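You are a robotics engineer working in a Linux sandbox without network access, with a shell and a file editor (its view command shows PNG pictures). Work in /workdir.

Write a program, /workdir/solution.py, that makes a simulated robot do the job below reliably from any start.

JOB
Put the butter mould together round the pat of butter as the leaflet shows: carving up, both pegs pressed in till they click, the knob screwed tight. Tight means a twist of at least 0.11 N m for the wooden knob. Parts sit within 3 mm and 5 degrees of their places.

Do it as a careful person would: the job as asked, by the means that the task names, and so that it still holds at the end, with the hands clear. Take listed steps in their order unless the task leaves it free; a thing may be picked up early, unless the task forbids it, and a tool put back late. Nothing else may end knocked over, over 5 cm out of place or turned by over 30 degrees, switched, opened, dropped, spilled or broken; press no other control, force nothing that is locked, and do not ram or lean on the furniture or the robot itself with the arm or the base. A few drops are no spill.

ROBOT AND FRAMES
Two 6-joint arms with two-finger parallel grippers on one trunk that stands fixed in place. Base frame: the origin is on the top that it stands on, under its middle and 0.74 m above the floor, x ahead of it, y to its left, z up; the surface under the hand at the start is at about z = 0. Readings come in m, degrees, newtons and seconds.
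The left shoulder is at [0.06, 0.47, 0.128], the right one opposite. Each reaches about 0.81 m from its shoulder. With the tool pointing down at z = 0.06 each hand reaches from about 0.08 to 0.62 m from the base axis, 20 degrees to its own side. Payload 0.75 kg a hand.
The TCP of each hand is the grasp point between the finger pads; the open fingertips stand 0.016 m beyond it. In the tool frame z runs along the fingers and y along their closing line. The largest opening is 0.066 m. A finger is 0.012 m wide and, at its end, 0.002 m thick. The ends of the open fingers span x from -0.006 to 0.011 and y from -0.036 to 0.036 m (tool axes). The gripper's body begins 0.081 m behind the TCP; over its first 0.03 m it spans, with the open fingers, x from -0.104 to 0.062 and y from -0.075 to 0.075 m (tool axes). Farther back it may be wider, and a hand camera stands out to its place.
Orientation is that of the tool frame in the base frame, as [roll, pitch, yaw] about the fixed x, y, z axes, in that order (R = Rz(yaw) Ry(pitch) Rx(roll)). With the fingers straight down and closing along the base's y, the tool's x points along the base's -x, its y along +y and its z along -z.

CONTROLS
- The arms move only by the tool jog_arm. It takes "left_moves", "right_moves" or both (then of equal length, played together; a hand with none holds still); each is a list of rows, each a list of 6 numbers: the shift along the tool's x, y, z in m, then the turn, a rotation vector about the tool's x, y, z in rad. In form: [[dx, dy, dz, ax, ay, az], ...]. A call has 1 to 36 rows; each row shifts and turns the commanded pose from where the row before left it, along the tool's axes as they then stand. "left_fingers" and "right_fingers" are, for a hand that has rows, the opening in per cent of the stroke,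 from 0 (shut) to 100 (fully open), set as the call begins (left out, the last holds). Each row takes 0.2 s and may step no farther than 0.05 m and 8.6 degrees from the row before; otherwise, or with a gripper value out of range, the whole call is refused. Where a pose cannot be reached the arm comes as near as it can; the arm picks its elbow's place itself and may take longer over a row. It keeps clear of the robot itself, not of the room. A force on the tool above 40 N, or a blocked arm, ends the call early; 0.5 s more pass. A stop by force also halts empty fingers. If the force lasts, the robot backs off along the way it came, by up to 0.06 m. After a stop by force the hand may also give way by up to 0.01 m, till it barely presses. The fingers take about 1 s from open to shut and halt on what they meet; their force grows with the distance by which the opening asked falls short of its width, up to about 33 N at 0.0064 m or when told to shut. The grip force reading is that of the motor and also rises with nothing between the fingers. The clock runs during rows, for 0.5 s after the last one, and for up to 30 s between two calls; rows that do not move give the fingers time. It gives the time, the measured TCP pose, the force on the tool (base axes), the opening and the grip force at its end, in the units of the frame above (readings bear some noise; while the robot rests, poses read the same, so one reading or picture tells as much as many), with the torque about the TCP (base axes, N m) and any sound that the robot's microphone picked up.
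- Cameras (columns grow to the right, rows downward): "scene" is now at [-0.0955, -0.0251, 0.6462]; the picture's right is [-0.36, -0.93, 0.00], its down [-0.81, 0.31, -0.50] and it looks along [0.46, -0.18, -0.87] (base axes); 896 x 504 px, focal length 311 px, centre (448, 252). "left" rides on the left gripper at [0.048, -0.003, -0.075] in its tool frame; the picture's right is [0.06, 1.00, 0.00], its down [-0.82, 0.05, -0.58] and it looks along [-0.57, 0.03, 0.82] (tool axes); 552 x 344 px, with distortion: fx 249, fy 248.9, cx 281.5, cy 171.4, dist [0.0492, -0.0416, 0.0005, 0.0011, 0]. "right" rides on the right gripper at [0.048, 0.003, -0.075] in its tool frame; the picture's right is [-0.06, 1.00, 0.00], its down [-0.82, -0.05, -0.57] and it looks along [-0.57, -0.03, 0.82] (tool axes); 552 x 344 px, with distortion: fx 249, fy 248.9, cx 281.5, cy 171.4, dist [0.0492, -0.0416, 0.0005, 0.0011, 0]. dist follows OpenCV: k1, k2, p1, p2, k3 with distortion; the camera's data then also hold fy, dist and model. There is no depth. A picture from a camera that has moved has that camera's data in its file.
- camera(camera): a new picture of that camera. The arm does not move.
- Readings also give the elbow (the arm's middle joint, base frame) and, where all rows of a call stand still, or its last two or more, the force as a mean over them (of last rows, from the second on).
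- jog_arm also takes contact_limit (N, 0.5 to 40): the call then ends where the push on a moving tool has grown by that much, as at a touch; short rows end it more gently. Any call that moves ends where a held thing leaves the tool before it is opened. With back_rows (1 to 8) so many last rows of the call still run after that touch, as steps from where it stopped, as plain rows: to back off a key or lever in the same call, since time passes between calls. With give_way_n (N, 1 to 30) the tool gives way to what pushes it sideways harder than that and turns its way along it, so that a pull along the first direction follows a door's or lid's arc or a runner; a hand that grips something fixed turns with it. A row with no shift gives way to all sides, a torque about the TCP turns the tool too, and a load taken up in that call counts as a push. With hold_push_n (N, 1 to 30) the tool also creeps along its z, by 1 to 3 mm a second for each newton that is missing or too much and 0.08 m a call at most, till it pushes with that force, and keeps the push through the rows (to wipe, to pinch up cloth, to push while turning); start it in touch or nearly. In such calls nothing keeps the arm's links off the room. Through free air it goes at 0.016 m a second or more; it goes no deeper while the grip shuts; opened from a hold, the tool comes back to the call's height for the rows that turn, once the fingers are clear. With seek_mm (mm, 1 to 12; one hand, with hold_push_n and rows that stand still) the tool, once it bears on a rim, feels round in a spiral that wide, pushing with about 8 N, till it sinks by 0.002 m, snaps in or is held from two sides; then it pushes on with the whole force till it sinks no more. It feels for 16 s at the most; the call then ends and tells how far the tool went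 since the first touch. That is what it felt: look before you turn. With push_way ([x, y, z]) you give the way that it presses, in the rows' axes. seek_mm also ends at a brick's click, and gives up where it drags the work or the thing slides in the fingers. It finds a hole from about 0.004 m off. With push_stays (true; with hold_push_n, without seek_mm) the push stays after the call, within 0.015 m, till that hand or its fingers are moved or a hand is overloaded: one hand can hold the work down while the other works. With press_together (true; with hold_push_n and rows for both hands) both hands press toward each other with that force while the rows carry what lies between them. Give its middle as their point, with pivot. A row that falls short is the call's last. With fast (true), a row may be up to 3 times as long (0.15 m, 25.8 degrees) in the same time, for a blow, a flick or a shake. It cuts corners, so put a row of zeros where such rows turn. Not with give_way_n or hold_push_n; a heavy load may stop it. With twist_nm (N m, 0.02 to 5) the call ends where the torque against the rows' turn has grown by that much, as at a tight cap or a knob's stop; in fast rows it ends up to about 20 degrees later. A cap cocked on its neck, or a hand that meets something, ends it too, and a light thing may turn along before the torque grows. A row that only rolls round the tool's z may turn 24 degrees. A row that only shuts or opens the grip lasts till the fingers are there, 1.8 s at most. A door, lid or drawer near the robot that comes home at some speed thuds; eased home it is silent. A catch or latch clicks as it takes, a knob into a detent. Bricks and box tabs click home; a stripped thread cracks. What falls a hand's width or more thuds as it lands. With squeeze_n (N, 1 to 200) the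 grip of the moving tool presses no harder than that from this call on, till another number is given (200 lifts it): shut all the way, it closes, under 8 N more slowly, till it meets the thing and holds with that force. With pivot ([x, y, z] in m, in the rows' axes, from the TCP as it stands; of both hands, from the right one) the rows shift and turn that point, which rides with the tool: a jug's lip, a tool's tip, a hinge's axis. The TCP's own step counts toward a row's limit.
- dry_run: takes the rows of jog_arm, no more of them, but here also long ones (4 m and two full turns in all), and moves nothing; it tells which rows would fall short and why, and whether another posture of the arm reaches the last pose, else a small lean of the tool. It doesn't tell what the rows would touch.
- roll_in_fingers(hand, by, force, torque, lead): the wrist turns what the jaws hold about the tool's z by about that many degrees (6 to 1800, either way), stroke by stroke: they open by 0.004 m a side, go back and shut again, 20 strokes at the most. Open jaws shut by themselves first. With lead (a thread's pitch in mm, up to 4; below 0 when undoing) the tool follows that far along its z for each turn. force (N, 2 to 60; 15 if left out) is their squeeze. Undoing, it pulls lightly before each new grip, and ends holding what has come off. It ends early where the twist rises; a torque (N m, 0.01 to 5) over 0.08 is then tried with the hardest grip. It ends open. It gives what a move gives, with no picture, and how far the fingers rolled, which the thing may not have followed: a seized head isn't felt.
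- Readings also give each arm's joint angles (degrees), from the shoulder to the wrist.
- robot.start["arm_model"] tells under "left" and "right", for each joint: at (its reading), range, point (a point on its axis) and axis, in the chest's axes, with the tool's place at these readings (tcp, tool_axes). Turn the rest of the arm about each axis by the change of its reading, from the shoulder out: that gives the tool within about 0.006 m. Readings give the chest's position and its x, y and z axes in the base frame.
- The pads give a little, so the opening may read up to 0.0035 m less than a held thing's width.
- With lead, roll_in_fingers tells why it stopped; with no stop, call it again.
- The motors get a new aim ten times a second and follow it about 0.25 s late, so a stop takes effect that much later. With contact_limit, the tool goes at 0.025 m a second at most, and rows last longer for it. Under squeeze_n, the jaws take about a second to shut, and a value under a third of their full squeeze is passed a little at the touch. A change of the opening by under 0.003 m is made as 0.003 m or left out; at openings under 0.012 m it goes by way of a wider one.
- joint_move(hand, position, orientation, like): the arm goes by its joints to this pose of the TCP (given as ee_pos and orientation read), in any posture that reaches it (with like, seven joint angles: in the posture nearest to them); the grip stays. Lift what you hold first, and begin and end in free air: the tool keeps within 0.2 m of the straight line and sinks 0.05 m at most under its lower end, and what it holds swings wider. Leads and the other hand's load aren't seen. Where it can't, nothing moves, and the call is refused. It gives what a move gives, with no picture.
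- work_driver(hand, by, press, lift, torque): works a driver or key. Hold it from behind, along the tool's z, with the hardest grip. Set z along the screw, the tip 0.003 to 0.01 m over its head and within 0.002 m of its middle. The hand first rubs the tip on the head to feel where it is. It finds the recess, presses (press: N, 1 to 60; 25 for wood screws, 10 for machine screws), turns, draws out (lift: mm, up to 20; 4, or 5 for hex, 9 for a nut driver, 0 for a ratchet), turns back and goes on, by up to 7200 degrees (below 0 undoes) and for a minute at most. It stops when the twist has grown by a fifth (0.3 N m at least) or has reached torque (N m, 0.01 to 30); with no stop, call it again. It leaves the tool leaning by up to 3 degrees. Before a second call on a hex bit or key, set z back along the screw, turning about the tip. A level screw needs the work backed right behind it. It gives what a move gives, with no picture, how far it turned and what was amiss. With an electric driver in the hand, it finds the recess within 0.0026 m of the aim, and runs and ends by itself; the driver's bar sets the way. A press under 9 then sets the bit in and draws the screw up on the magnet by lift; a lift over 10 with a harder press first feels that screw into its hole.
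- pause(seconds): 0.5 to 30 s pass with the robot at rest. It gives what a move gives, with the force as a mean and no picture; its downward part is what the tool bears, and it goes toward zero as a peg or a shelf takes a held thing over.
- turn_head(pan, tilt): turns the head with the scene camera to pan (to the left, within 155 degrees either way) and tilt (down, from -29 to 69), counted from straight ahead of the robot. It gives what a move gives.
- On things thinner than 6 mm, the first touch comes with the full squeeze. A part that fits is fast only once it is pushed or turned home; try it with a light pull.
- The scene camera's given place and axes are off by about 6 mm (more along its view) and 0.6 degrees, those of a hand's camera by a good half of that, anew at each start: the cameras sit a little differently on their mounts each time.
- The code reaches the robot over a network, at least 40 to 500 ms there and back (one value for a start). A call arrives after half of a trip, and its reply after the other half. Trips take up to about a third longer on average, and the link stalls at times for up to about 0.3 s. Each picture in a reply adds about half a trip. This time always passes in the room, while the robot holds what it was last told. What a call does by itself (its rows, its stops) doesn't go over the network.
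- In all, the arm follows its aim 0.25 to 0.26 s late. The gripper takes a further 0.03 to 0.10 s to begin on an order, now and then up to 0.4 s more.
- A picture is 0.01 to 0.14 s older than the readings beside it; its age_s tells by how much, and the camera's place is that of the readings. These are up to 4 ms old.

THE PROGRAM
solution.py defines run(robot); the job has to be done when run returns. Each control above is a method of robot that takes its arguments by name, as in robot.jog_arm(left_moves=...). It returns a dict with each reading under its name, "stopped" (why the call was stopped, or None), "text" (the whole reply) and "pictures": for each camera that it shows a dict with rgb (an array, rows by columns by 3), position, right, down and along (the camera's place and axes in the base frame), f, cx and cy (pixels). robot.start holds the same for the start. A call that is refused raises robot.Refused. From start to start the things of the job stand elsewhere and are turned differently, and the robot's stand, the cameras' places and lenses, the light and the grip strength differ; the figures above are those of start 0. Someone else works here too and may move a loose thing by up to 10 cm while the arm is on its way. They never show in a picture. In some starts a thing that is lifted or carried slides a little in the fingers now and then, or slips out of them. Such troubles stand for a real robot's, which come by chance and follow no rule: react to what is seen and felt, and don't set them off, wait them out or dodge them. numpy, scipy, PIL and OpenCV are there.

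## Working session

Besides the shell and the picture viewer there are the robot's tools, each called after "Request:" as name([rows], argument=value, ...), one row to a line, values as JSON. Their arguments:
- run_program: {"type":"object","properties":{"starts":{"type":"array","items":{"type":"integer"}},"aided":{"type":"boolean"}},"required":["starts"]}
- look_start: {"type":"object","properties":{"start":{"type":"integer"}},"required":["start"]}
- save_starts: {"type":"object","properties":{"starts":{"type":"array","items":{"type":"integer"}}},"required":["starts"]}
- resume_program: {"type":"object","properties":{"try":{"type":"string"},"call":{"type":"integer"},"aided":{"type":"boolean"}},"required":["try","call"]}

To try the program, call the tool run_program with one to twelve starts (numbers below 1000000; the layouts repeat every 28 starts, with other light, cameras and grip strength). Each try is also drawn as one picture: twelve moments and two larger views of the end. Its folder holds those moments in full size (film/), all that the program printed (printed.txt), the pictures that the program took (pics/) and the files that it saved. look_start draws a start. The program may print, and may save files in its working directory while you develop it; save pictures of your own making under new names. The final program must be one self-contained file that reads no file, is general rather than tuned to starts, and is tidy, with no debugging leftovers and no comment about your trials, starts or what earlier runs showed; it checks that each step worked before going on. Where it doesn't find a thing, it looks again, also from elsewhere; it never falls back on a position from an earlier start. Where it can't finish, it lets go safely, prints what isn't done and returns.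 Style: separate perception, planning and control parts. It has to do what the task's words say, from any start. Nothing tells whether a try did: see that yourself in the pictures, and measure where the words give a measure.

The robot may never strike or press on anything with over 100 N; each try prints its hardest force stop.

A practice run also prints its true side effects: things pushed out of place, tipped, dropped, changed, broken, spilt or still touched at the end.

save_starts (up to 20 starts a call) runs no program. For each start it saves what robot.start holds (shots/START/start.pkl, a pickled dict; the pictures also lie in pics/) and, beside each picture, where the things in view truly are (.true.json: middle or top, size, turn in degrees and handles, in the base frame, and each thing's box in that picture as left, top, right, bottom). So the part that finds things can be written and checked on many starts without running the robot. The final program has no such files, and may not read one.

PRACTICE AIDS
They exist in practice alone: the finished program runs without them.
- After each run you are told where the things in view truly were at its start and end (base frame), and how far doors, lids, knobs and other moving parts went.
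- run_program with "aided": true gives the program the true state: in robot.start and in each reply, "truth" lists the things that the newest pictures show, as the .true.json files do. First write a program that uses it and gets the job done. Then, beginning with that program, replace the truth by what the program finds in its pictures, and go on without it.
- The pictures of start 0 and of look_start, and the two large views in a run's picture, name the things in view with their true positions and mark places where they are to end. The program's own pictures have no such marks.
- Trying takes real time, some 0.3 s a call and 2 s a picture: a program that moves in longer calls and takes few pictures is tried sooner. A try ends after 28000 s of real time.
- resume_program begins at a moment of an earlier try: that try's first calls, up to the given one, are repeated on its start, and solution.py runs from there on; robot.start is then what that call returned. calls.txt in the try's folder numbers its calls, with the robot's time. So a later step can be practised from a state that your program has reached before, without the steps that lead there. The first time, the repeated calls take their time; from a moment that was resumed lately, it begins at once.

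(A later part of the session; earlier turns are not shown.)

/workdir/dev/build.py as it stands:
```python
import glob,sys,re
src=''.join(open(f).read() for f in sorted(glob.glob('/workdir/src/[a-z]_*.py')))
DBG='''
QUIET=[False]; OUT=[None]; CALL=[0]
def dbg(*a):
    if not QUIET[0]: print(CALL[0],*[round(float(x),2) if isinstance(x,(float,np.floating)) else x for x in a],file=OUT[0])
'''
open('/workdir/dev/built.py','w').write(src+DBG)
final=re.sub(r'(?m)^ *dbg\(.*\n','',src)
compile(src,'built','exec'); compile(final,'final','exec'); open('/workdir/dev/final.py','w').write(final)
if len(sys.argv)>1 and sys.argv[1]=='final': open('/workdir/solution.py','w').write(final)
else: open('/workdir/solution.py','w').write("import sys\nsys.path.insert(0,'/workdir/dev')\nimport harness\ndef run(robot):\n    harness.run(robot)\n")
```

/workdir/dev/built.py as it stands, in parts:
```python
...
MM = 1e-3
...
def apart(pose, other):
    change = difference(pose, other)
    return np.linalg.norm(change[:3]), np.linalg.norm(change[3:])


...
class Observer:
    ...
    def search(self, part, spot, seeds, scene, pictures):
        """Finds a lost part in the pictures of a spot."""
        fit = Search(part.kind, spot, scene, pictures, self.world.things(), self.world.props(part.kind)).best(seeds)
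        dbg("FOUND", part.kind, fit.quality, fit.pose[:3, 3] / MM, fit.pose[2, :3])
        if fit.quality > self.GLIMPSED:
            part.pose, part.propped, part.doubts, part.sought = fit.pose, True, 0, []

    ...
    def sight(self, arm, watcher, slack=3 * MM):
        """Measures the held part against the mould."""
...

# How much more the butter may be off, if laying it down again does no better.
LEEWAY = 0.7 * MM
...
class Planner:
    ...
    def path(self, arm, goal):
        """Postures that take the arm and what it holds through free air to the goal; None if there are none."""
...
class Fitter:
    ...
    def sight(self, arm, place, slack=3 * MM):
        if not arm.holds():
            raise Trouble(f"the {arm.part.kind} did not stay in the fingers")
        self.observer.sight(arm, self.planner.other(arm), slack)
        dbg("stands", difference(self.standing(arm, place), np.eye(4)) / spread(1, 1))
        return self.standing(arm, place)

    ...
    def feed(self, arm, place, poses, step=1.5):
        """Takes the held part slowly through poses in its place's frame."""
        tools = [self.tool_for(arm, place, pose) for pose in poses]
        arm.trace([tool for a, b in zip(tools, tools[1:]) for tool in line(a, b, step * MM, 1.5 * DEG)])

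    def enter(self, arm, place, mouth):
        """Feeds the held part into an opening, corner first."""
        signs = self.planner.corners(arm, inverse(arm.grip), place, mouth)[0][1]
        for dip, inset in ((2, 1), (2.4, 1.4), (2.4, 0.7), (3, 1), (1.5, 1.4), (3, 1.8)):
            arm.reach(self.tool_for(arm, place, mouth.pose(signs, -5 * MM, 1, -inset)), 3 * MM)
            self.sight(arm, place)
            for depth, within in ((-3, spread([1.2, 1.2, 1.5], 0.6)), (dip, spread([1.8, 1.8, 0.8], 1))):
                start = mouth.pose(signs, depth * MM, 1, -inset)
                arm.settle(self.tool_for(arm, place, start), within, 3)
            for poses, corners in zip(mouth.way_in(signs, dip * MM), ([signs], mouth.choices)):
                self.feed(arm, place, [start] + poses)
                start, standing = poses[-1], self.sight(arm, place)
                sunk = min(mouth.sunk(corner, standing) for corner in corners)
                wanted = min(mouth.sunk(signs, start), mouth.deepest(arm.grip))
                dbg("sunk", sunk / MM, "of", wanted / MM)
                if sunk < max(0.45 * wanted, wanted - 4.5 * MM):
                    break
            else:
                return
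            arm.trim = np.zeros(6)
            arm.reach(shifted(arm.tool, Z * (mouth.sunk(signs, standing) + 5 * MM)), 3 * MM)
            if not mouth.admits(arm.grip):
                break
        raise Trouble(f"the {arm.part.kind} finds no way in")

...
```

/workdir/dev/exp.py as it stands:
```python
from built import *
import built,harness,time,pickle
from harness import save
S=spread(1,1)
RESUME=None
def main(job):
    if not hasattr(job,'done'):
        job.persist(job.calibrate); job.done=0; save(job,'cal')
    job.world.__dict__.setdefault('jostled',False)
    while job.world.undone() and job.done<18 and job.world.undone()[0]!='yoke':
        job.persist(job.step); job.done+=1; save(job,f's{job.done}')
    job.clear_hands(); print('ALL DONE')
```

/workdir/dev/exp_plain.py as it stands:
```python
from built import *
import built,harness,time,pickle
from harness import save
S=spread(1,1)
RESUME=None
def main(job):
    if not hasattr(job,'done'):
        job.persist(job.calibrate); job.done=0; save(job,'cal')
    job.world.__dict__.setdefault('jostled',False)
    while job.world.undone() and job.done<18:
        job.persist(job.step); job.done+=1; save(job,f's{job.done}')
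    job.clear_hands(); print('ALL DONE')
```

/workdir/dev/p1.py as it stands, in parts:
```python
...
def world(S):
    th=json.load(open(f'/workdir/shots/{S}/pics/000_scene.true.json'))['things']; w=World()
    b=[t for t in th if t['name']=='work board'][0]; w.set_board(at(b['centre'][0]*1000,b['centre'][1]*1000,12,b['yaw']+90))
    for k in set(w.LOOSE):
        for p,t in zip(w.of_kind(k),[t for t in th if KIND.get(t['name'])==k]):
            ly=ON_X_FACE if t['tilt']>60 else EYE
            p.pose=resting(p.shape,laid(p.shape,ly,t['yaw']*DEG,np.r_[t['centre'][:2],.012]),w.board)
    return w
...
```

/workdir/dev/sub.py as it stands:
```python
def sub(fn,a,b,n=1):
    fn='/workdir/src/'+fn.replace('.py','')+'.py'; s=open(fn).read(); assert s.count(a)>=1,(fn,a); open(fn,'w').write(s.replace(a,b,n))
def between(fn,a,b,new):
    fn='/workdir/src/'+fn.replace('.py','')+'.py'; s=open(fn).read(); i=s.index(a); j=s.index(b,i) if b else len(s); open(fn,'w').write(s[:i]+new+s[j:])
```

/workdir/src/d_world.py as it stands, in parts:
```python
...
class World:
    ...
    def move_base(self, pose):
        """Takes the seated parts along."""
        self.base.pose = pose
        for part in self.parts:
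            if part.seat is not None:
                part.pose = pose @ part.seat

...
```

View /tmp/a.png

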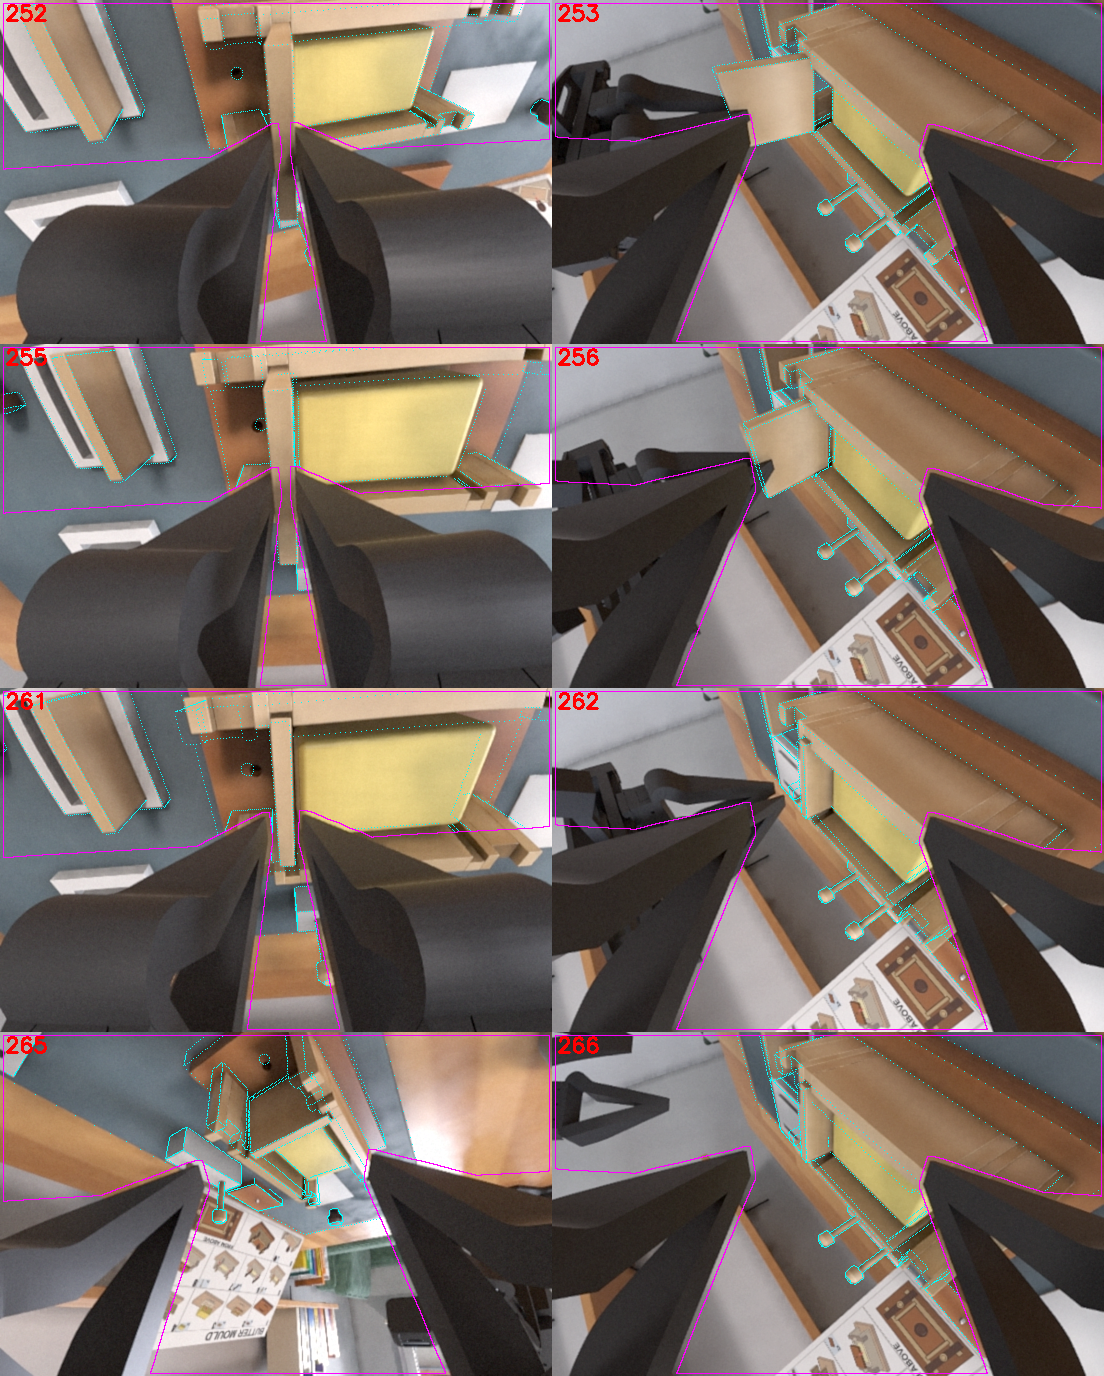

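```bash
cd /workdir && cat > /tmp/t44.py <<'E'
import glob,re,numpy as np,os,collections
np.set_printoptions(precision=1,suppress=True,linewidth=200)
rows=[]
vec=lambda l:np.array(re.findall(r'-?\d+\.\d*',l[l.index('['):]),float)
for d in sorted(glob.glob('/workdir/runs/05[6-9]*')+glob.glob('/workdir/runs/06[0-9]*')):
    if not os.path.exists(d+'/dbg.txt') or '066_start192' in d or '067_start198' in d: continue
    kind=None; B=[]; Q=[]; S=[]
    L=open(d+'/dbg.txt').read().split('\n')
    for i,l in enumerate(L):
        w=l.split()
        if len(w)<3: continue
        if w[1]=='ROUTE': kind=w[2]; B=[];Q=[];S=[]
        if kind!='end': continue
        if w[1]=='base': B.append(vec(l))
        if w[1]=='stands': S.append(vec(l))
        if w[1]=='fits': Q.append([float(x.split('/')[0]) for x in w[2::2]])
        if w[1]=='sunk' and w[4]=='14.0' and len(B)>2:
            nxt=[m for m in L[i+1:i+40] if re.search(r' (sunk|MISHAP|\[ck|DONE)',m)]
            if not nxt or ' sunk' in nxt[0] or 'no way in' in nxt[0] or 'in the way' in nxt[0]: res='retry'
            else: res='BAD' if 'MISHAP' in nxt[0] else 'ok'
            rows.append((os.path.basename(d),int(w[0]),res,B[-2],B[-1],np.mean(Q[-3]),np.mean(Q[-2]),np.mean(Q[-1]),S[-2],S[-1]))
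print(collections.Counter(r[2] for r in rows))
f=lambda r:np.r_[np.linalg.norm(r[3][:2]),abs(r[3][5]),np.linalg.norm(r[4][:2]),abs(r[4][5]),100*r[5],100*(r[6]-r[5]),100*(r[7]-r[5]),abs(r[9][0]),abs(r[9][5])]
for res in ('ok','retry','BAD'):
    A=np.array([f(r) for r in rows if r[2]==res]); print(res); print(np.percentile(A,[2,10,50,90,98],axis=0))
    if res=='BAD':
        for r in rows:
            if r[2]==res: print(r[0],r[1],f(r))
E
python /tmp/t44.py
```

```text
Counter({'ok': 174, 'retry': 12, 'BAD': 6})
ok
[[  0.1   0.    0.1   0.   65.5 -24.  -20.    0.    0. ]
 [  0.2   0.    0.2   0.   70.5 -19.3 -14.5   0.1   0. ]
 [  0.6   0.1   0.6   0.1  75.5  -7.8  -2.8   0.4   0.2]
 [  2.7   0.4   2.2   0.5  79.9   1.    3.4   1.    0.5]
 [  4.    0.7   3.2   0.6  81.3   2.5   6.    1.6   0.8]]
retry
[[  0.1   0.    0.3   0.   68.  -16.8 -23.4   0.    0. ]
 [  0.3   0.    0.3   0.   68.3 -15.1 -19.    0.2   0.1]
 [  0.4   0.1   0.7   0.2  74.5  -3.   -9.2   1.5   0.5]
 [  0.8   0.2   1.2   0.3  81.2   0.9  -2.5   2.8   1.1]
 [  1.1   0.2   3.9   0.5  81.9   3.   -1.3   4.1   1.5]]
BAD
[[  0.1   0.1   0.3   0.   74.5 -24.5 -24.4   0.3   0.1]
 [  0.2   0.1   0.4   0.   74.5 -24.3 -24.2   0.4   0.2]
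 [  1.1   0.2   3.6   0.1  75.2 -17.8 -12.    0.7   0.3]
 [  5.9   1.    7.8   0.9  78.2  -5.   -2.8   6.1   1.4]
 [  8.2   1.1   8.7   1.   78.4  -1.4  -1.3   6.8   1.9]]
058_start143 342 [ 0.1  0.2  0.3  0.1 78.5 -9.5 -5.   0.8  0.1]
058_start148 268 [  1.3   0.1   6.2   0.1  74.5 -18.5 -19.    5.3   0.7]
060_start175 268 [  0.4   0.1   1.    0.   74.5 -17.   -4.5   0.5   0.4]
062_start181 349 [  8.8   0.9   6.8   1.   75.5 -24.  -24.    0.3   2.1]
066_start187 475 [ 0.8  0.1  0.6  0.  75.  -0.5 -1.   0.6  0.3]
069_start294 256 [  2.9   1.1   8.9   0.8  78.  -24.5 -24.5   7.    0.3]
```

```bash
cd /workdir && grep -n "def move_base" -A12 src/d_world.py && python - <<'E'
exec(open('/workdir/dev/sub.py').read())
sub('h_job','''                self.feed(arm, place, [start] + poses)
                start, standing = poses[-1], self.sight(arm, place)
''','''                self.feed(arm, place, [start] + poses)
                base, start, standing = self.world.base.pose, poses[-1], self.sight(arm, place)
                if arm.part.kind == "end" and apart(base, self.world.base.pose)[0] > SPLAYED:
                    dbg("EVENT splayed", apart(base, self.world.base.pose)[0] / MM)
                    self.world.move_base(base)
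                    break
''')
sub('f_planning','''# How much more the butter may be off''','''# How far the mould seems to move where an end board misses a groove and forces the sides apart.
SPLAYED = 4.5 * MM

# How much more the butter may be off''')
E
python dev/build.py && python dev/lint.py && cp dev/exp_plain.py dev/exp.py
```

```text
49:    def move_base(self, pose):
50-        """Takes the seated parts along."""
51-        self.base.pose = pose
52-        for part in self.parts:
53-            if part.seat is not None:
54-                part.pose = pose @ part.seat
55-
56-    def move_all(self, motion):
57-        """Moves all but the base."""
58-        self.board = motion @ self.board
59-        for part in self.parts[1:]:
60-            if part.pose is not None:
61-                part.pose = motion @ part.pose
undefined set()
unused set()
long [] 2781
```

```bash
cd /workdir; cat solution.py; ls runs | tail -20; cat dev/exp.py; python dev/build.py; python dev/lint.py; wc -l src/*.py
```

```text
import sys
sys.path.insert(0,'/workdir/dev')
import harness
def run(robot):
    harness.run(robot)
067_start202
067_start203
068_start204
068_start205
068_start206
068_start207
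068_start208
068_start209
068_start210
068_start211
068_start212
068_start213
068_start214
068_start215
069_start210
069_start216
069_start217
069_start238
069_start266
069_start294
from built import *
import built,harness,time,pickle
from harness import save
S=spread(1,1)
RESUME=None
def main(job):
    if not hasattr(job,'done'):
        job.persist(job.calibrate); job.done=0; save(job,'cal')
    job.world.__dict__.setdefault('jostled',False)
    while job.world.undone() and job.done<18:
        job.persist(job.step); job.done+=1; save(job,f's{job.done}')
    job.clear_hands(); print('ALL DONE')
undefined set()
unused set()
long [] 2781
   187 src/a_geometry.py
   254 src/b_models.py
   589 src/c_perception.py
   164 src/d_world.py
   211 src/e_observer.py
   611 src/f_planning.py
   186 src/g_arm.py
   615 src/h_job.py
  2817 total
```

```bash
cd /workdir; grep -n "SPLAYED" src/*.py; grep -n "def enter" -A62 src/h_job.py
```

```text
src/f_planning.py:97:SPLAYED = 4.5 * MM
src/h_job.py:231:                if arm.part.kind == "end" and apart(base, self.world.base.pose)[0] > SPLAYED:
219:    def enter(self, arm, place, mouth):
220-        """Feeds the held part into an opening, corner first."""
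221-        signs = self.planner.corners(arm, inverse(arm.grip), place, mouth)[0][1]
222-        for dip, inset in ((2, 1), (2.4, 1.4), (2.4, 0.7), (3, 1), (1.5, 1.4), (3, 1.8)):
223-            arm.reach(self.tool_for(arm, place, mouth.pose(signs, -5 * MM, 1, -inset)), 3 * MM)
224-            self.sight(arm, place)
225-            for depth, within in ((-3, spread([1.2, 1.2, 1.5], 0.6)), (dip, spread([1.8, 1.8, 0.8], 1))):
226-                start = mouth.pose(signs, depth * MM, 1, -inset)
227-                arm.settle(self.tool_for(arm, place, start), within, 3)
228-            for poses, corners in zip(mouth.way_in(signs, dip * MM), ([signs], mouth.choices)):
229-                self.feed(arm, place, [start] + poses)
230-                base, start, standing = self.world.base.pose, poses[-1], self.sight(arm, place)
231-                if arm.part.kind == "end" and apart(base, self.world.base.pose)[0] > SPLAYED:
232-                    dbg("EVENT splayed", apart(base, self.world.base.pose)[0] / MM)
233-                    self.world.move_base(base)
234-                    break
235-                sunk = min(mouth.sunk(corner, standing) for corner in corners)
236-                wanted = min(mouth.sunk(signs, start), mouth.deepest(arm.grip))
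237-                dbg("sunk", sunk / MM, "of", wanted / MM)
238-                if sunk < max(0.45 * wanted, wanted - 4.5 * MM):
239-                    break
240-            else:
241-                return
242-            arm.trim = np.zeros(6)
243-            arm.reach(shifted(arm.tool, Z * (mouth.sunk(signs, standing) + 5 * MM)), 3 * MM)
244-            if not mouth.admits(arm.grip):
245-                break
246-        raise Trouble(f"the {arm.part.kind} finds no way in")
247-
248-    def lay_on(self, arm, place):
249-        """Lowers the held part squarely on to its place; where it lands beside that, it is aimed off by as much."""
250-        arm.reach(self.tool_for(arm, place, at(0, 0, 9)), 3 * MM)
251-        self.sight(arm, place)
252-        aim = np.zeros(2)
253-        for within in (0.7, 0.7, 0.9, 1.1, 1.3, 1.5):
254-            arm.settle(self.tool_for(arm, place, at(*aim, 5)), spread([1, 1, 2.5], 0.5), 2)
255-            self.feed(arm, place, [at(*aim, 5), at(*aim, -1.5)], 1)
256-            miss = self.standing(arm, place)[:2, 3] / MM
257-            dbg("landed", miss)
258-            if np.linalg.norm(miss) < within:
259-                return
260-            aim -= 0.6 * miss
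261-
262-    def drop_into(self, arm, place, rim, least, depth, lift):
263-        """Feeds the held peg into a hole, and returns how often it had to be lifted again; sizes in millimetres."""
264-        for count, (x, y) in enumerate([(0, 0), (0, 0), (1, 0), (-1, 0), (0, 1), (0, -1), (1, 1), (-1, -1)]):
265-            arm.reach(self.tool_for(arm, place, at(0, 0, rim + lift)), 3 * MM)
266-            self.sight(arm, place, 5 * MM)
267-            arm.settle(self.tool_for(arm, place, at(x, y, rim + 3.5)), spread([0.7, 0.7, 1.5], 0.5), 3)
268-            self.feed(arm, place, [at(x, y, rim + 3.5), at(x, y, rim - depth)])
269-            height = self.standing(arm, place)[2, 3] / MM
270-            dbg("peg", (x, y), difference(self.standing(arm, place), np.eye(4)) / spread(1, 1))
271-            if height < rim - least:
272-                return count
273-        raise Trouble("the peg finds no way in")
274-
275-    def thread(self, arm, place):
276-        """Feeds the held peg through its yoke into the base; a peg that is lifted again may drag the yoke along."""
277-        yoke = min(self.world.of_kind("yoke"), key=lambda yoke: apart(yoke.seat, place)[0])
278-        self.drop_into(arm, place, rim=81, least=3.3, depth=8, lift=6)
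279-        if self.drop_into(arm, place, rim=13, least=2, depth=10, lift=32):
280-            self.check(arm, yoke, yoke.seat)
281-
```

Request:
run_program(starts=[218,219,220,221,222,223,224,225,226,227,228,229])

```text
start 218: the program ran to its end; ended at 1873 s after 890 calls; force stops 0; side effects: none; picture: runs/070_start218/film.png
truly, at the start (base frame, m): butter mould base middle [0.312, -0.037, 0.022], turned 93.0 degrees; carved print block middle [0.201, 0.162, 0.012], turned -91.0 degrees; butter pat middle [0.364, 0.155, 0.034], turned -68.0 degrees; grooved side board middle [0.423, -0.295, 0.052], turned -90.0 degrees; grooved side board middle [0.487, -0.295, 0.052], turned -90.0 degrees; end board middle [0.295, -0.221, 0.043], turned -90.0 degrees; end board middle [0.295, -0.269, 0.043], turned -90.0 degrees; clamp yoke middle [0.202, -0.217, 0.017], turned 164.0 degrees; clamp yoke middle [0.214, -0.451, 0.008], turned -158.0 degrees; press plate middle [0.48, 0.14, 0.022], turned -90.0 degrees; locking peg middle [0.465, -0.032, 0.06], turned -90.0 degrees; locking peg middle [0.465, -0.088, 0.06], turned -90.0 degrees; wooden knob middle [0.306, 0.327, 0.028], turned 86.0 degrees; work board middle [0.38, -0.06, 0.024], turned -90.0 degrees; butter mould leaflet middle [0.645, 0.21, 0.133], turned -90.0 degrees
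truly, at the end (base frame, m): butter mould base middle [0.311, -0.035, 0.022], turned 93.0 degrees; grooved side board middle [0.275, -0.037, 0.058], turned -88.0 degrees; grooved side board middle [0.347, -0.034, 0.058], turned 92.0 degrees; end board middle [0.314, -0.09, 0.063], turned -87.0 degrees; end board middle [0.309, 0.019, 0.063], turned -87.0 degrees; clamp yoke middle [0.314, -0.108, 0.083], turned 92.0 degrees; clamp yoke middle [0.308, 0.038, 0.083], turned -88.0 degrees; press plate middle [0.311, -0.036, 0.09], turned 91.0 degrees; locking peg middle [0.307, 0.037, 0.068], turned -55.0 degrees; locking peg middle [0.315, -0.108, 0.068], turned -76.0 degrees; wooden knob middle [0.311, -0.036, 0.11], turned -152.0 degrees
Mishap: the right arm was stopped: stopped in row 13 (right hand): the held thing left the tool; the commanded pose is now the measured one.
Mishap: the end does not sit in its place.
ALL DONE
[last call 890 real 1873]

start 219: the program ran to its end; ended at 1387 s after 762 calls; force stops 0; side effects: none; picture: runs/070_start219/film.png
truly, at the start (base frame, m): butter mould base middle [0.306, -0.104, 0.022], turned 169.0 degrees; carved print block middle [0.254, 0.173, 0.018], turned -46.0 degrees; butter pat middle [0.38, 0.14, 0.034], turned -90.0 degrees; grooved side board middle [0.423, -0.295, 0.052], turned -90.0 degrees; grooved side board middle [0.487, -0.295, 0.052], turned -90.0 degrees; end board middle [0.295, -0.221, 0.043], turned -90.0 degrees; end board middle [0.295, -0.269, 0.043], turned -90.0 degrees; clamp yoke middle [0.224, -0.368, 0.023], turned -72.0 degrees; clamp yoke middle [0.279, -0.477, 0.023], turned 163.0 degrees; press plate middle [0.484, 0.09, 0.022], turned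 -101.0 degrees; locking peg middle [0.465, -0.032, 0.06], turned -90.0 degrees; locking peg middle [0.465, -0.088, 0.06], turned -90.0 degrees; wooden knob middle [0.318, 0.347, 0.028], turned 161.0 degrees; work board middle [0.38, -0.06, 0.024], turned -90.0 degrees; butter mould leaflet middle [0.645, 0.21, 0.133], turned -90.0 degrees
truly, at the end (base frame, m): butter mould base middle [0.306, -0.102, 0.022], turned 168.0 degrees; grooved side board middle [0.313, -0.067, 0.058], turned 168.0 degrees; grooved side board middle [0.298, -0.137, 0.058], turned -12.0 degrees; end board middle [0.359, -0.113, 0.063], turned -12.0 degrees; end board middle [0.253, -0.091, 0.063], turned -12.0 degrees; clamp yoke middle [0.235, -0.087, 0.083], turned -12.0 degrees; clamp yoke middle [0.377, -0.117, 0.083], turned -12.0 degrees; press plate middle [0.306, -0.102, 0.09], turned 166.0 degrees; locking peg middle [0.377, -0.117, 0.068], turned -58.0 degrees; locking peg middle [0.235, -0.087, 0.068], turned -56.0 degrees; wooden knob middle [0.306, -0.102, 0.11], turned 2.0 degrees
Mishap: something is in the way of the right arm.
ALL DONE
[last call 762 real 1574]

start 220: the program ran to its end; ended at 1543 s after 772 calls; force stops 0; side effects: none; picture: runs/070_start220/film.png
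truly, at the start (base frame, m): butter mould base middle [0.315, 0.09, 0.022], turned -90.0 degrees; carved print block middle [0.217, 0.341, 0.016], turned -107.0 degrees; butter pat middle [0.528, 0.037, 0.032], turned 80.0 degrees; grooved side board middle [0.423, -0.145, 0.052], turned -90.0 degrees; grooved side board middle [0.487, -0.145, 0.052], turned -90.0 degrees; end board middle [0.295, -0.071, 0.043], turned -90.0 degrees; end board middle [0.295, -0.119, 0.043], turned -90.0 degrees; clamp yoke middle [0.191, 0.006, 0.017], turned 172.0 degrees; clamp yoke middle [0.28, -0.351, 0.008], turned 94.0 degrees; press plate middle [0.48, 0.29, 0.022], turned -90.0 degrees; locking peg middle [0.465, 0.118, 0.06], turned -90.0 degrees; locking peg middle [0.465, 0.062, 0.06], turned -90.0 degrees; wooden knob middle [0.358, 0.481, 0.028], turned 157.0 degrees; work board middle [0.38, 0.09, 0.024], turned -90.0 degrees; butter mould leaflet middle [0.645, 0.36, 0.133], turned -90.0 degrees
truly, at the end (base frame, m): butter mould base middle [0.315, 0.091, 0.022], turned -90.0 degrees; grooved side board middle [0.279, 0.091, 0.058], turned -91.0 degrees; grooved side board middle [0.351, 0.09, 0.058], turned 89.0 degrees; end board middle [0.315, 0.145, 0.063], turned 89.0 degrees; end board middle [0.314, 0.036, 0.063], turned -91.0 degrees; clamp yoke middle [0.316, 0.164, 0.083], turned -91.0 degrees; clamp yoke middle [0.314, 0.018, 0.083], turned 89.0 degrees; press plate middle [0.314, 0.091, 0.09], turned -92.0 degrees; locking peg middle [0.315, 0.164, 0.068], turned -140.0 degrees; locking peg middle [0.314, 0.018, 0.068], turned -122.0 degrees; wooden knob middle [0.314, 0.091, 0.11], turned 58.0 degrees; butter mould leaflet middle [0.645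, 0.36, 0.133], turned -90.0 degrees
Mishap: the butter does not sit in its place.
ALL DONE
[last call 772 real 1610]

start 221: the program ran to its end; ended at 1504 s after 721 calls; force stops 0; side effects: none; picture: runs/070_start221/film.png
truly, at the start (base frame, m): butter mould base middle [0.265, -0.01, 0.022], turned -90.0 degrees; carved print block middle [0.155, 0.061, 0.013], turned -86.0 degrees; butter pat middle [0.33, 0.19, 0.034], turned -90.0 degrees; grooved side board middle [0.373, -0.245, 0.052], turned -90.0 degrees; grooved side board middle [0.437, -0.245, 0.052], turned -90.0 degrees; end board middle [0.245, -0.171, 0.043], turned -90.0 degrees; end board middle [0.245, -0.219, 0.043], turned -90.0 degrees; clamp yoke middle [0.164, -0.277, 0.023], turned 102.0 degrees; clamp yoke middle [0.206, -0.38, 0.029], turned -176.0 degrees; press plate middle [0.43, 0.19, 0.022], turned -90.0 degrees; locking peg middle [0.415, 0.018, 0.06], turned -90.0 degrees; locking peg middle [0.415, -0.038, 0.06], turned -90.0 degrees; wooden knob middle [0.363, 0.298, 0.028], turned 180.0 degrees; work board middle [0.33, -0.01, 0.024], turned -90.0 degrees; butter mould leaflet middle [0.602, 0.265, 0.133], turned -90.0 degrees
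truly, at the end (base frame, m): butter mould base middle [0.267, -0.013, 0.022], turned -90.0 degrees; grooved side board middle [0.231, -0.013, 0.058], turned -91.0 degrees; grooved side board middle [0.303, -0.013, 0.058], turned 89.0 degrees; end board middle [0.268, 0.041, 0.063], turned -90.0 degrees; end board middle [0.266, -0.067, 0.063], turned -90.0 degrees; clamp yoke middle [0.266, -0.086, 0.083], turned 89.0 degrees; clamp yoke middle [0.268, 0.06, 0.083], turned -91.0 degrees; press plate middle [0.267, -0.013, 0.09], turned -92.0 degrees; locking peg middle [0.267, 0.06, 0.068], turned -103.0 degrees; locking peg middle [0.266, -0.087, 0.068], turned -80.0 degrees; wooden knob middle [0.267, -0.013, 0.11], turned 69.0 degrees; butter mould leaflet middle [0.602, 0.265, 0.133], turned -90.0 degrees
Mishap: the butter does not sit in its place.
ALL DONE
[last call 721 real 1612]

start 222: the program ran to its end; ended at 1289 s after 691 calls; force stops 0; side effects: none; picture: runs/070_start222/film.png
truly, at the start (base frame, m): butter mould base middle [0.259, 0.002, 0.022], turned -20.0 degrees; carved print block middle [0.191, 0.332, 0.018], turned -67.0 degrees; butter pat middle [0.329, 0.211, 0.034], turned -175.0 degrees; grooved side board middle [0.367, -0.195, 0.052], turned -90.0 degrees; grooved side board middle [0.431, -0.195, 0.052], turned -90.0 degrees; end board middle [0.239, -0.121, 0.043], turned -90.0 degrees; end board middle [0.239, -0.169, 0.043], turned -90.0 degrees; clamp yoke middle [0.149, -0.225, 0.023], turned 106.0 degrees; clamp yoke middle [0.22, -0.38, 0.023], turned -11.0 degrees; press plate middle [0.423, 0.24, 0.022], turned -90.0 degrees; locking peg middle [0.408, 0.068, 0.06], turned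 -90.0 degrees; locking peg middle [0.408, 0.012, 0.06], turned -90.0 degrees; wooden knob middle [0.288, 0.312, 0.028], turned -97.0 degrees; work board middle [0.323, 0.04, 0.024], turned -90.0 degrees; butter mould leaflet middle [0.599, 0.292, 0.133], turned -91.0 degrees
truly, at the end (base frame, m): butter mould base middle [0.258, 0.004, 0.022], turned -20.0 degrees; butter pat middle [0.258, 0.003, 0.06], turned 160.0 degrees; grooved side board middle [0.246, -0.03, 0.058], turned -21.0 degrees; grooved side board middle [0.271, 0.038, 0.058], turned 159.0 degrees; end board middle [0.207, 0.024, 0.063], turned -20.0 degrees; end board middle [0.309, -0.015, 0.063], turned -20.0 degrees; clamp yoke middle [0.19, 0.03, 0.083], turned 159.0 degrees; clamp yoke middle [0.326, -0.022, 0.083], turned 159.0 degrees; press plate middle [0.258, 0.004, 0.09], turned -22.0 degrees; locking peg middle [0.19, 0.029, 0.068], turned -110.0 degrees; locking peg middle [0.327, -0.021, 0.068], turned -90.0 degrees; wooden knob middle [0.258, 0.004, 0.11], turned 153.0 degrees; butter mould leaflet middle [0.599, 0.292, 0.133], turned -91.0 degrees
ALL DONE
[last call 691 real 1410]

start 223: the program ran to its end; ended at 1296 s after 682 calls; force stops 0; side effects: none; picture: runs/070_start223/film.png
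truly, at the start (base frame, m): butter mould base middle [0.315, -0.01, 0.022], turned -90.0 degrees; carved print block middle [0.197, 0.017, 0.013], turned 97.0 degrees; butter pat middle [0.38, 0.19, 0.034], turned -90.0 degrees; grooved side board middle [0.423, -0.245, 0.052], turned -90.0 degrees; grooved side board middle [0.487, -0.245, 0.052], turned -90.0 degrees; end board middle [0.295, -0.171, 0.043], turned -90.0 degrees; end board middle [0.295, -0.219, 0.043], turned -90.0 degrees; clamp yoke middle [0.209, -0.204, 0.017], turned -177.0 degrees; clamp yoke middle [0.221, -0.348, 0.023], turned 11.0 degrees; press plate middle [0.493, 0.165, 0.022], turned 75.0 degrees; locking peg middle [0.465, 0.018, 0.06], turned -90.0 degrees; locking peg middle [0.465, -0.038, 0.06], turned -90.0 degrees; wooden knob middle [0.401, 0.337, 0.028], turned -45.0 degrees; work board middle [0.38, -0.01, 0.024], turned -90.0 degrees; butter mould leaflet middle [0.645, 0.26, 0.133], turned -90.0 degrees
truly, at the end (base frame, m): butter mould base middle [0.314, -0.011, 0.022], turned -90.0 degrees; grooved side board middle [0.278, -0.011, 0.058], turned -91.0 degrees; grooved side board middle [0.35, -0.012, 0.058], turned 89.0 degrees; end board middle [0.314, 0.043, 0.063], turned -91.0 degrees; end board middle [0.314, -0.066, 0.063], turned -91.0 degrees; clamp yoke middle [0.313, -0.085, 0.083], turned 89.0 degrees; clamp yoke middle [0.315, 0.062, 0.083], turned 89.0 degrees; press plate middle [0.314, -0.011, 0.09], turned 88.0 degrees; locking peg middle [0.314, 0.062, 0.068], turned -61.0 degrees; locking peg middle [0.314, -0.085, 0.068], turned -76.0 degrees; wooden knob middle [0.314, -0.011, 0.11], turned -142.0 degrees; butter mould leaflet middle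 [0.645, 0.26, 0.133], turned -90.0 degrees
ALL DONE
[last call 682 real 1460]

start 224: the program ran to its end; ended at 1350 s after 763 calls; force stops 0; side effects: none; picture: runs/070_start224/film.png
truly, at the start (base frame, m): butter mould base middle [0.315, -0.06, 0.022], turned -90.0 degrees; carved print block middle [0.235, 0.264, 0.018], turned 169.0 degrees; butter pat middle [0.385, 0.116, 0.034], turned 1.0 degrees; grooved side board middle [0.423, -0.295, 0.052], turned -90.0 degrees; grooved side board middle [0.487, -0.295, 0.052], turned -90.0 degrees; end board middle [0.295, -0.221, 0.043], turned -90.0 degrees; end board middle [0.295, -0.269, 0.043], turned -90.0 degrees; clamp yoke middle [0.19, -0.256, 0.023], turned 128.0 degrees; clamp yoke middle [0.272, -0.431, 0.029], turned 172.0 degrees; press plate middle [0.48, 0.14, 0.022], turned -90.0 degrees; locking peg middle [0.465, -0.032, 0.06], turned -90.0 degrees; locking peg middle [0.465, -0.088, 0.06], turned -90.0 degrees; wooden knob middle [0.401, 0.306, 0.028], turned -9.0 degrees; work board middle [0.38, -0.06, 0.024], turned -90.0 degrees; butter mould leaflet middle [0.645, 0.21, 0.133], turned -90.0 degrees
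truly, at the end (base frame, m): butter mould base middle [0.315, -0.061, 0.022], turned -90.0 degrees; grooved side board middle [0.278, -0.062, 0.058], turned -91.0 degrees; grooved side board middle [0.351, -0.062, 0.058], turned 90.0 degrees; end board middle [0.315, -0.008, 0.063], turned -90.0 degrees; end board middle [0.314, -0.116, 0.063], turned -90.0 degrees; clamp yoke middle [0.314, -0.135, 0.083], turned 90.0 degrees; clamp yoke middle [0.315, 0.011, 0.083], turned -90.0 degrees; press plate middle [0.314, -0.062, 0.09], turned -92.0 degrees; locking peg middle [0.315, 0.011, 0.068], turned -80.0 degrees; locking peg middle [0.315, -0.135, 0.068], turned -79.0 degrees; wooden knob middle [0.314, -0.062, 0.11], turned -98.0 degrees
Mishap: the knob is not where it was.
ALL DONE
[last call 763 real 1570]

start 225: the program ran to its end; ended at 1419 s after 702 calls; force stops 0; side effects: none; picture: runs/070_start225/film.png
truly, at the start (base frame, m): butter mould base middle [0.265, -0.01, 0.022], turned -90.0 degrees; carved print block middle [0.188, 0.228, 0.018], turned -118.0 degrees; butter pat middle [0.33, 0.19, 0.034], turned -90.0 degrees; grooved side board middle [0.373, -0.245, 0.052], turned -90.0 degrees; grooved side board middle [0.437, -0.245, 0.052], turned -90.0 degrees; end board middle [0.245, -0.171, 0.043], turned -90.0 degrees; end board middle [0.245, -0.219, 0.043], turned -90.0 degrees; clamp yoke middle [0.149, -0.163, 0.017], turned 167.0 degrees; clamp yoke middle [0.176, -0.302, 0.029], turned -177.0 degrees; press plate middle [0.43, 0.19, 0.022], turned -90.0 degrees; locking peg middle [0.415, 0.018, 0.06], turned -90.0 degrees; locking peg middle [0.415, -0.038, 0.06], turned -90.0 degrees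; wooden knob middle [0.432, 0.296, 0.028], turned -85.0 degrees; work board middle [0.33, -0.01, 0.024], turned -90.0 degrees; butter mould leaflet middle [0.595, 0.26, 0.133], turned -90.0 degrees
truly, at the end (base frame, m): butter mould base middle [0.264, -0.009, 0.022], turned -90.0 degrees; grooved side board middle [0.228, -0.009, 0.058], turned -91.0 degrees; grooved side board middle [0.301, -0.009, 0.058], turned 89.0 degrees; end board middle [0.265, 0.045, 0.063], turned -91.0 degrees; end board middle [0.263, -0.063, 0.063], turned -91.0 degrees; clamp yoke middle [0.263, -0.082, 0.083], turned 89.0 degrees; clamp yoke middle [0.265, 0.064, 0.083], turned -91.0 degrees; press plate middle [0.264, -0.009, 0.09], turned -92.0 degrees; locking peg middle [0.265, 0.064, 0.068], turned -80.0 degrees; locking peg middle [0.264, -0.082, 0.068], turned -99.0 degrees; wooden knob middle [0.264, -0.009, 0.11], turned -42.0 degrees; butter mould leaflet middle [0.595, 0.26, 0.133], turned -90.0 degrees
Mishap: the block is not where it was.
ALL DONE
[last call 702 real 1600]

start 226: the program ran to its end; ended at 1266 s after 683 calls; force stops 0; side effects: none; picture: runs/070_start226/film.png
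truly, at the start (base frame, m): butter mould base middle [0.255, 0.034, 0.022], turned -90.0 degrees; carved print block middle [0.212, 0.266, 0.018], turned 29.0 degrees; butter pat middle [0.383, -0.053, 0.032], turned -15.0 degrees; grooved side board middle [0.363, -0.201, 0.052], turned -90.0 degrees; grooved side board middle [0.427, -0.201, 0.052], turned -90.0 degrees; end board middle [0.235, -0.127, 0.043], turned -90.0 degrees; end board middle [0.235, -0.175, 0.043], turned -90.0 degrees; clamp yoke middle [0.138, -0.03, 0.023], turned -137.0 degrees; clamp yoke middle [0.123, -0.195, 0.023], turned 53.0 degrees; press plate middle [0.336, 0.238, 0.024], turned 53.0 degrees; locking peg middle [0.405, 0.062, 0.06], turned -90.0 degrees; locking peg middle [0.405, 0.006, 0.06], turned -90.0 degrees; wooden knob middle [0.405, 0.362, 0.028], turned -38.0 degrees; work board middle [0.32, 0.034, 0.024], turned -90.0 degrees; butter mould leaflet middle [0.601, 0.306, 0.133], turned -90.0 degrees
truly, at the end (base frame, m): butter mould base middle [0.256, 0.032, 0.022], turned -90.0 degrees; grooved side board middle [0.22, 0.033, 0.058], turned -91.0 degrees; grooved side board middle [0.292, 0.032, 0.058], turned 89.0 degrees; end board middle [0.257, 0.087, 0.063], turned 89.0 degrees; end board middle [0.256, -0.022, 0.063], turned -91.0 degrees; clamp yoke middle [0.257, 0.105, 0.083], turned -91.0 degrees; clamp yoke middle [0.255, -0.041, 0.083], turned -91.0 degrees; press plate middle [0.256, 0.033, 0.09], turned 88.0 degrees; locking peg middle [0.256, 0.105, 0.068], turned -60.0 degrees; locking peg middle [0.256, -0.04, 0.068], turned -104.0 degrees; wooden knob middle [0.256, 0.033, 0.11], turned -148.0 degrees; butter mould leaflet middle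 [0.601, 0.306, 0.133], turned -90.0 degrees
ALL DONE
[last call 683 real 1458]

start 227: the program ran to its end; ended at 1295 s after 715 calls; force stops 0; side effects: none; picture: runs/070_start227/film.png
truly, at the start (base frame, m): butter mould base middle [0.31, 0.021, 0.022], turned -90.0 degrees; carved print block middle [0.179, 0.133, 0.013], turned 8.0 degrees; butter pat middle [0.376, 0.221, 0.034], turned -90.0 degrees; grooved side board middle [0.417, -0.214, 0.052], turned -90.0 degrees; grooved side board middle [0.481, -0.214, 0.052], turned -90.0 degrees; end board middle [0.289, -0.14, 0.043], turned -90.0 degrees; end board middle [0.289, -0.188, 0.043], turned -90.0 degrees; clamp yoke middle [0.236, -0.385, 0.017], turned -121.0 degrees; clamp yoke middle [0.195, -0.191, 0.017], turned 164.0 degrees; press plate middle [0.48, 0.107, 0.022], turned -4.0 degrees; locking peg middle [0.46, 0.049, 0.06], turned -90.0 degrees; locking peg middle [0.46, -0.007, 0.06], turned -90.0 degrees; wooden knob middle [0.44, 0.308, 0.028], turned 132.0 degrees; work board middle [0.375, 0.021, 0.024], turned -90.0 degrees; butter mould leaflet middle [0.654, 0.274, 0.133], turned -90.0 degrees
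truly, at the end (base frame, m): butter mould base middle [0.309, 0.023, 0.022], turned -90.0 degrees; grooved side board middle [0.273, 0.023, 0.058], turned -91.0 degrees; grooved side board middle [0.345, 0.022, 0.058], turned 89.0 degrees; end board middle [0.31, 0.077, 0.063], turned 89.0 degrees; end board middle [0.308, -0.032, 0.063], turned -91.0 degrees; clamp yoke middle [0.31, 0.096, 0.083], turned 89.0 degrees; clamp yoke middle [0.308, -0.05, 0.083], turned 89.0 degrees; press plate middle [0.309, 0.022, 0.09], turned 88.0 degrees; locking peg middle [0.309, 0.096, 0.068], turned -101.0 degrees; locking peg middle [0.308, -0.05, 0.068], turned -123.0 degrees; wooden knob middle [0.309, 0.022, 0.11], turned 4.0 degrees; butter mould leaflet middle [0.654, 0.274, 0.133], turned -90.0 degrees
ALL DONE
[last call 715 real 1467]

start 228: the program ran to its end; ended at 1502 s after 835 calls; force stops 0; side effects: none; picture: runs/070_start228/film.png
truly, at the start (base frame, m): butter mould base middle [0.315, -0.06, 0.022], turned -90.0 degrees; carved print block middle [0.233, 0.151, 0.018], turned -23.0 degrees; butter pat middle [0.401, 0.119, 0.034], turned 77.0 degrees; grooved side board middle [0.423, -0.295, 0.052], turned -90.0 degrees; grooved side board middle [0.487, -0.295, 0.052], turned -90.0 degrees; end board middle [0.295, -0.221, 0.043], turned -90.0 degrees; end board middle [0.295, -0.269, 0.043], turned -90.0 degrees; clamp yoke middle [0.243, -0.416, 0.029], turned -175.0 degrees; clamp yoke middle [0.189, -0.23, 0.017], turned -12.0 degrees; press plate middle [0.48, 0.14, 0.022], turned -90.0 degrees; locking peg middle [0.465, -0.032, 0.06], turned -90.0 degrees; locking peg middle [0.465, -0.088, 0.06],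 turned -90.0 degrees; wooden knob middle [0.402, 0.325, 0.028], turned 92.0 degrees; work board middle [0.38, -0.06, 0.024], turned -90.0 degrees; butter mould leaflet middle [0.645, 0.21, 0.133], turned -90.0 degrees
truly, at the end (base frame, m): butter mould base middle [0.312, -0.054, 0.022], turned -90.0 degrees; grooved side board middle [0.276, -0.054, 0.058], turned -90.0 degrees; grooved side board middle [0.348, -0.054, 0.058], turned 90.0 degrees; end board middle [0.312, 0.001, 0.063], turned -90.0 degrees; end board middle [0.312, -0.108, 0.063], turned -90.0 degrees; clamp yoke middle [0.312, 0.019, 0.083], turned 90.0 degrees; clamp yoke middle [0.312, -0.127, 0.083], turned -90.0 degrees; press plate middle [0.312, -0.054, 0.09], turned -92.0 degrees; locking peg middle [0.312, 0.019, 0.068], turned -138.0 degrees; locking peg middle [0.312, -0.127, 0.068], turned -59.0 degrees; wooden knob middle [0.312, -0.054, 0.11], turned 142.0 degrees
Mishap: the left arm was stopped: stopped in row 9 (left hand): the held thing left the tool; the commanded pose is now the measured one.
ALL DONE
[last call 835 real 1691]

start 229: the program ran to its end; ended at 1313 s after 689 calls; force stops 0; side effects: none; picture: runs/070_start229/film.png
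truly, at the start (base frame, m): butter mould base middle [0.315, -0.01, 0.022], turned -90.0 degrees; carved print block middle [0.217, 0.21, 0.017], turned -18.0 degrees; butter pat middle [0.397, 0.163, 0.034], turned 74.0 degrees; grooved side board middle [0.423, -0.245, 0.052], turned -90.0 degrees; grooved side board middle [0.487, -0.245, 0.052], turned -90.0 degrees; end board middle [0.295, -0.171, 0.043], turned -90.0 degrees; end board middle [0.295, -0.219, 0.043], turned -90.0 degrees; clamp yoke middle [0.3, -0.29, 0.029], turned -90.0 degrees; clamp yoke middle [0.185, -0.152, 0.017], turned 15.0 degrees; press plate middle [0.48, 0.19, 0.022], turned -90.0 degrees; locking peg middle [0.465, 0.018, 0.06], turned -90.0 degrees; locking peg middle [0.465, -0.038, 0.06], turned -90.0 degrees; wooden knob middle [0.428, 0.356, 0.028], turned 117.0 degrees; work board middle [0.38, -0.01, 0.024], turned -90.0 degrees; butter mould leaflet middle [0.645, 0.259, 0.133], turned -90.0 degrees
truly, at the end (base frame, m): butter mould base middle [0.313, -0.008, 0.022], turned -90.0 degrees; grooved side board middle [0.277, -0.008, 0.058], turned -91.0 degrees; grooved side board middle [0.349, -0.008, 0.058], turned 89.0 degrees; end board middle [0.314, 0.046, 0.063], turned -90.0 degrees; end board middle [0.312, -0.062, 0.063], turned -90.0 degrees; clamp yoke middle [0.312, -0.081, 0.083], turned -91.0 degrees; clamp yoke middle [0.314, 0.065, 0.083], turned 89.0 degrees; press plate middle [0.313, -0.008, 0.09], turned -92.0 degrees; locking peg middle [0.313, 0.065, 0.068], turned -102.0 degrees; locking peg middle [0.313, -0.081, 0.068], turned -99.0 degrees; wooden knob middle [0.313, -0.008, 0.11], turned 11.0 degrees; butter mould leaflet middle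 [0.645, 0.259, 0.133], turned -90.0 degrees
ALL DONE
[last call 689 real 1477]
```

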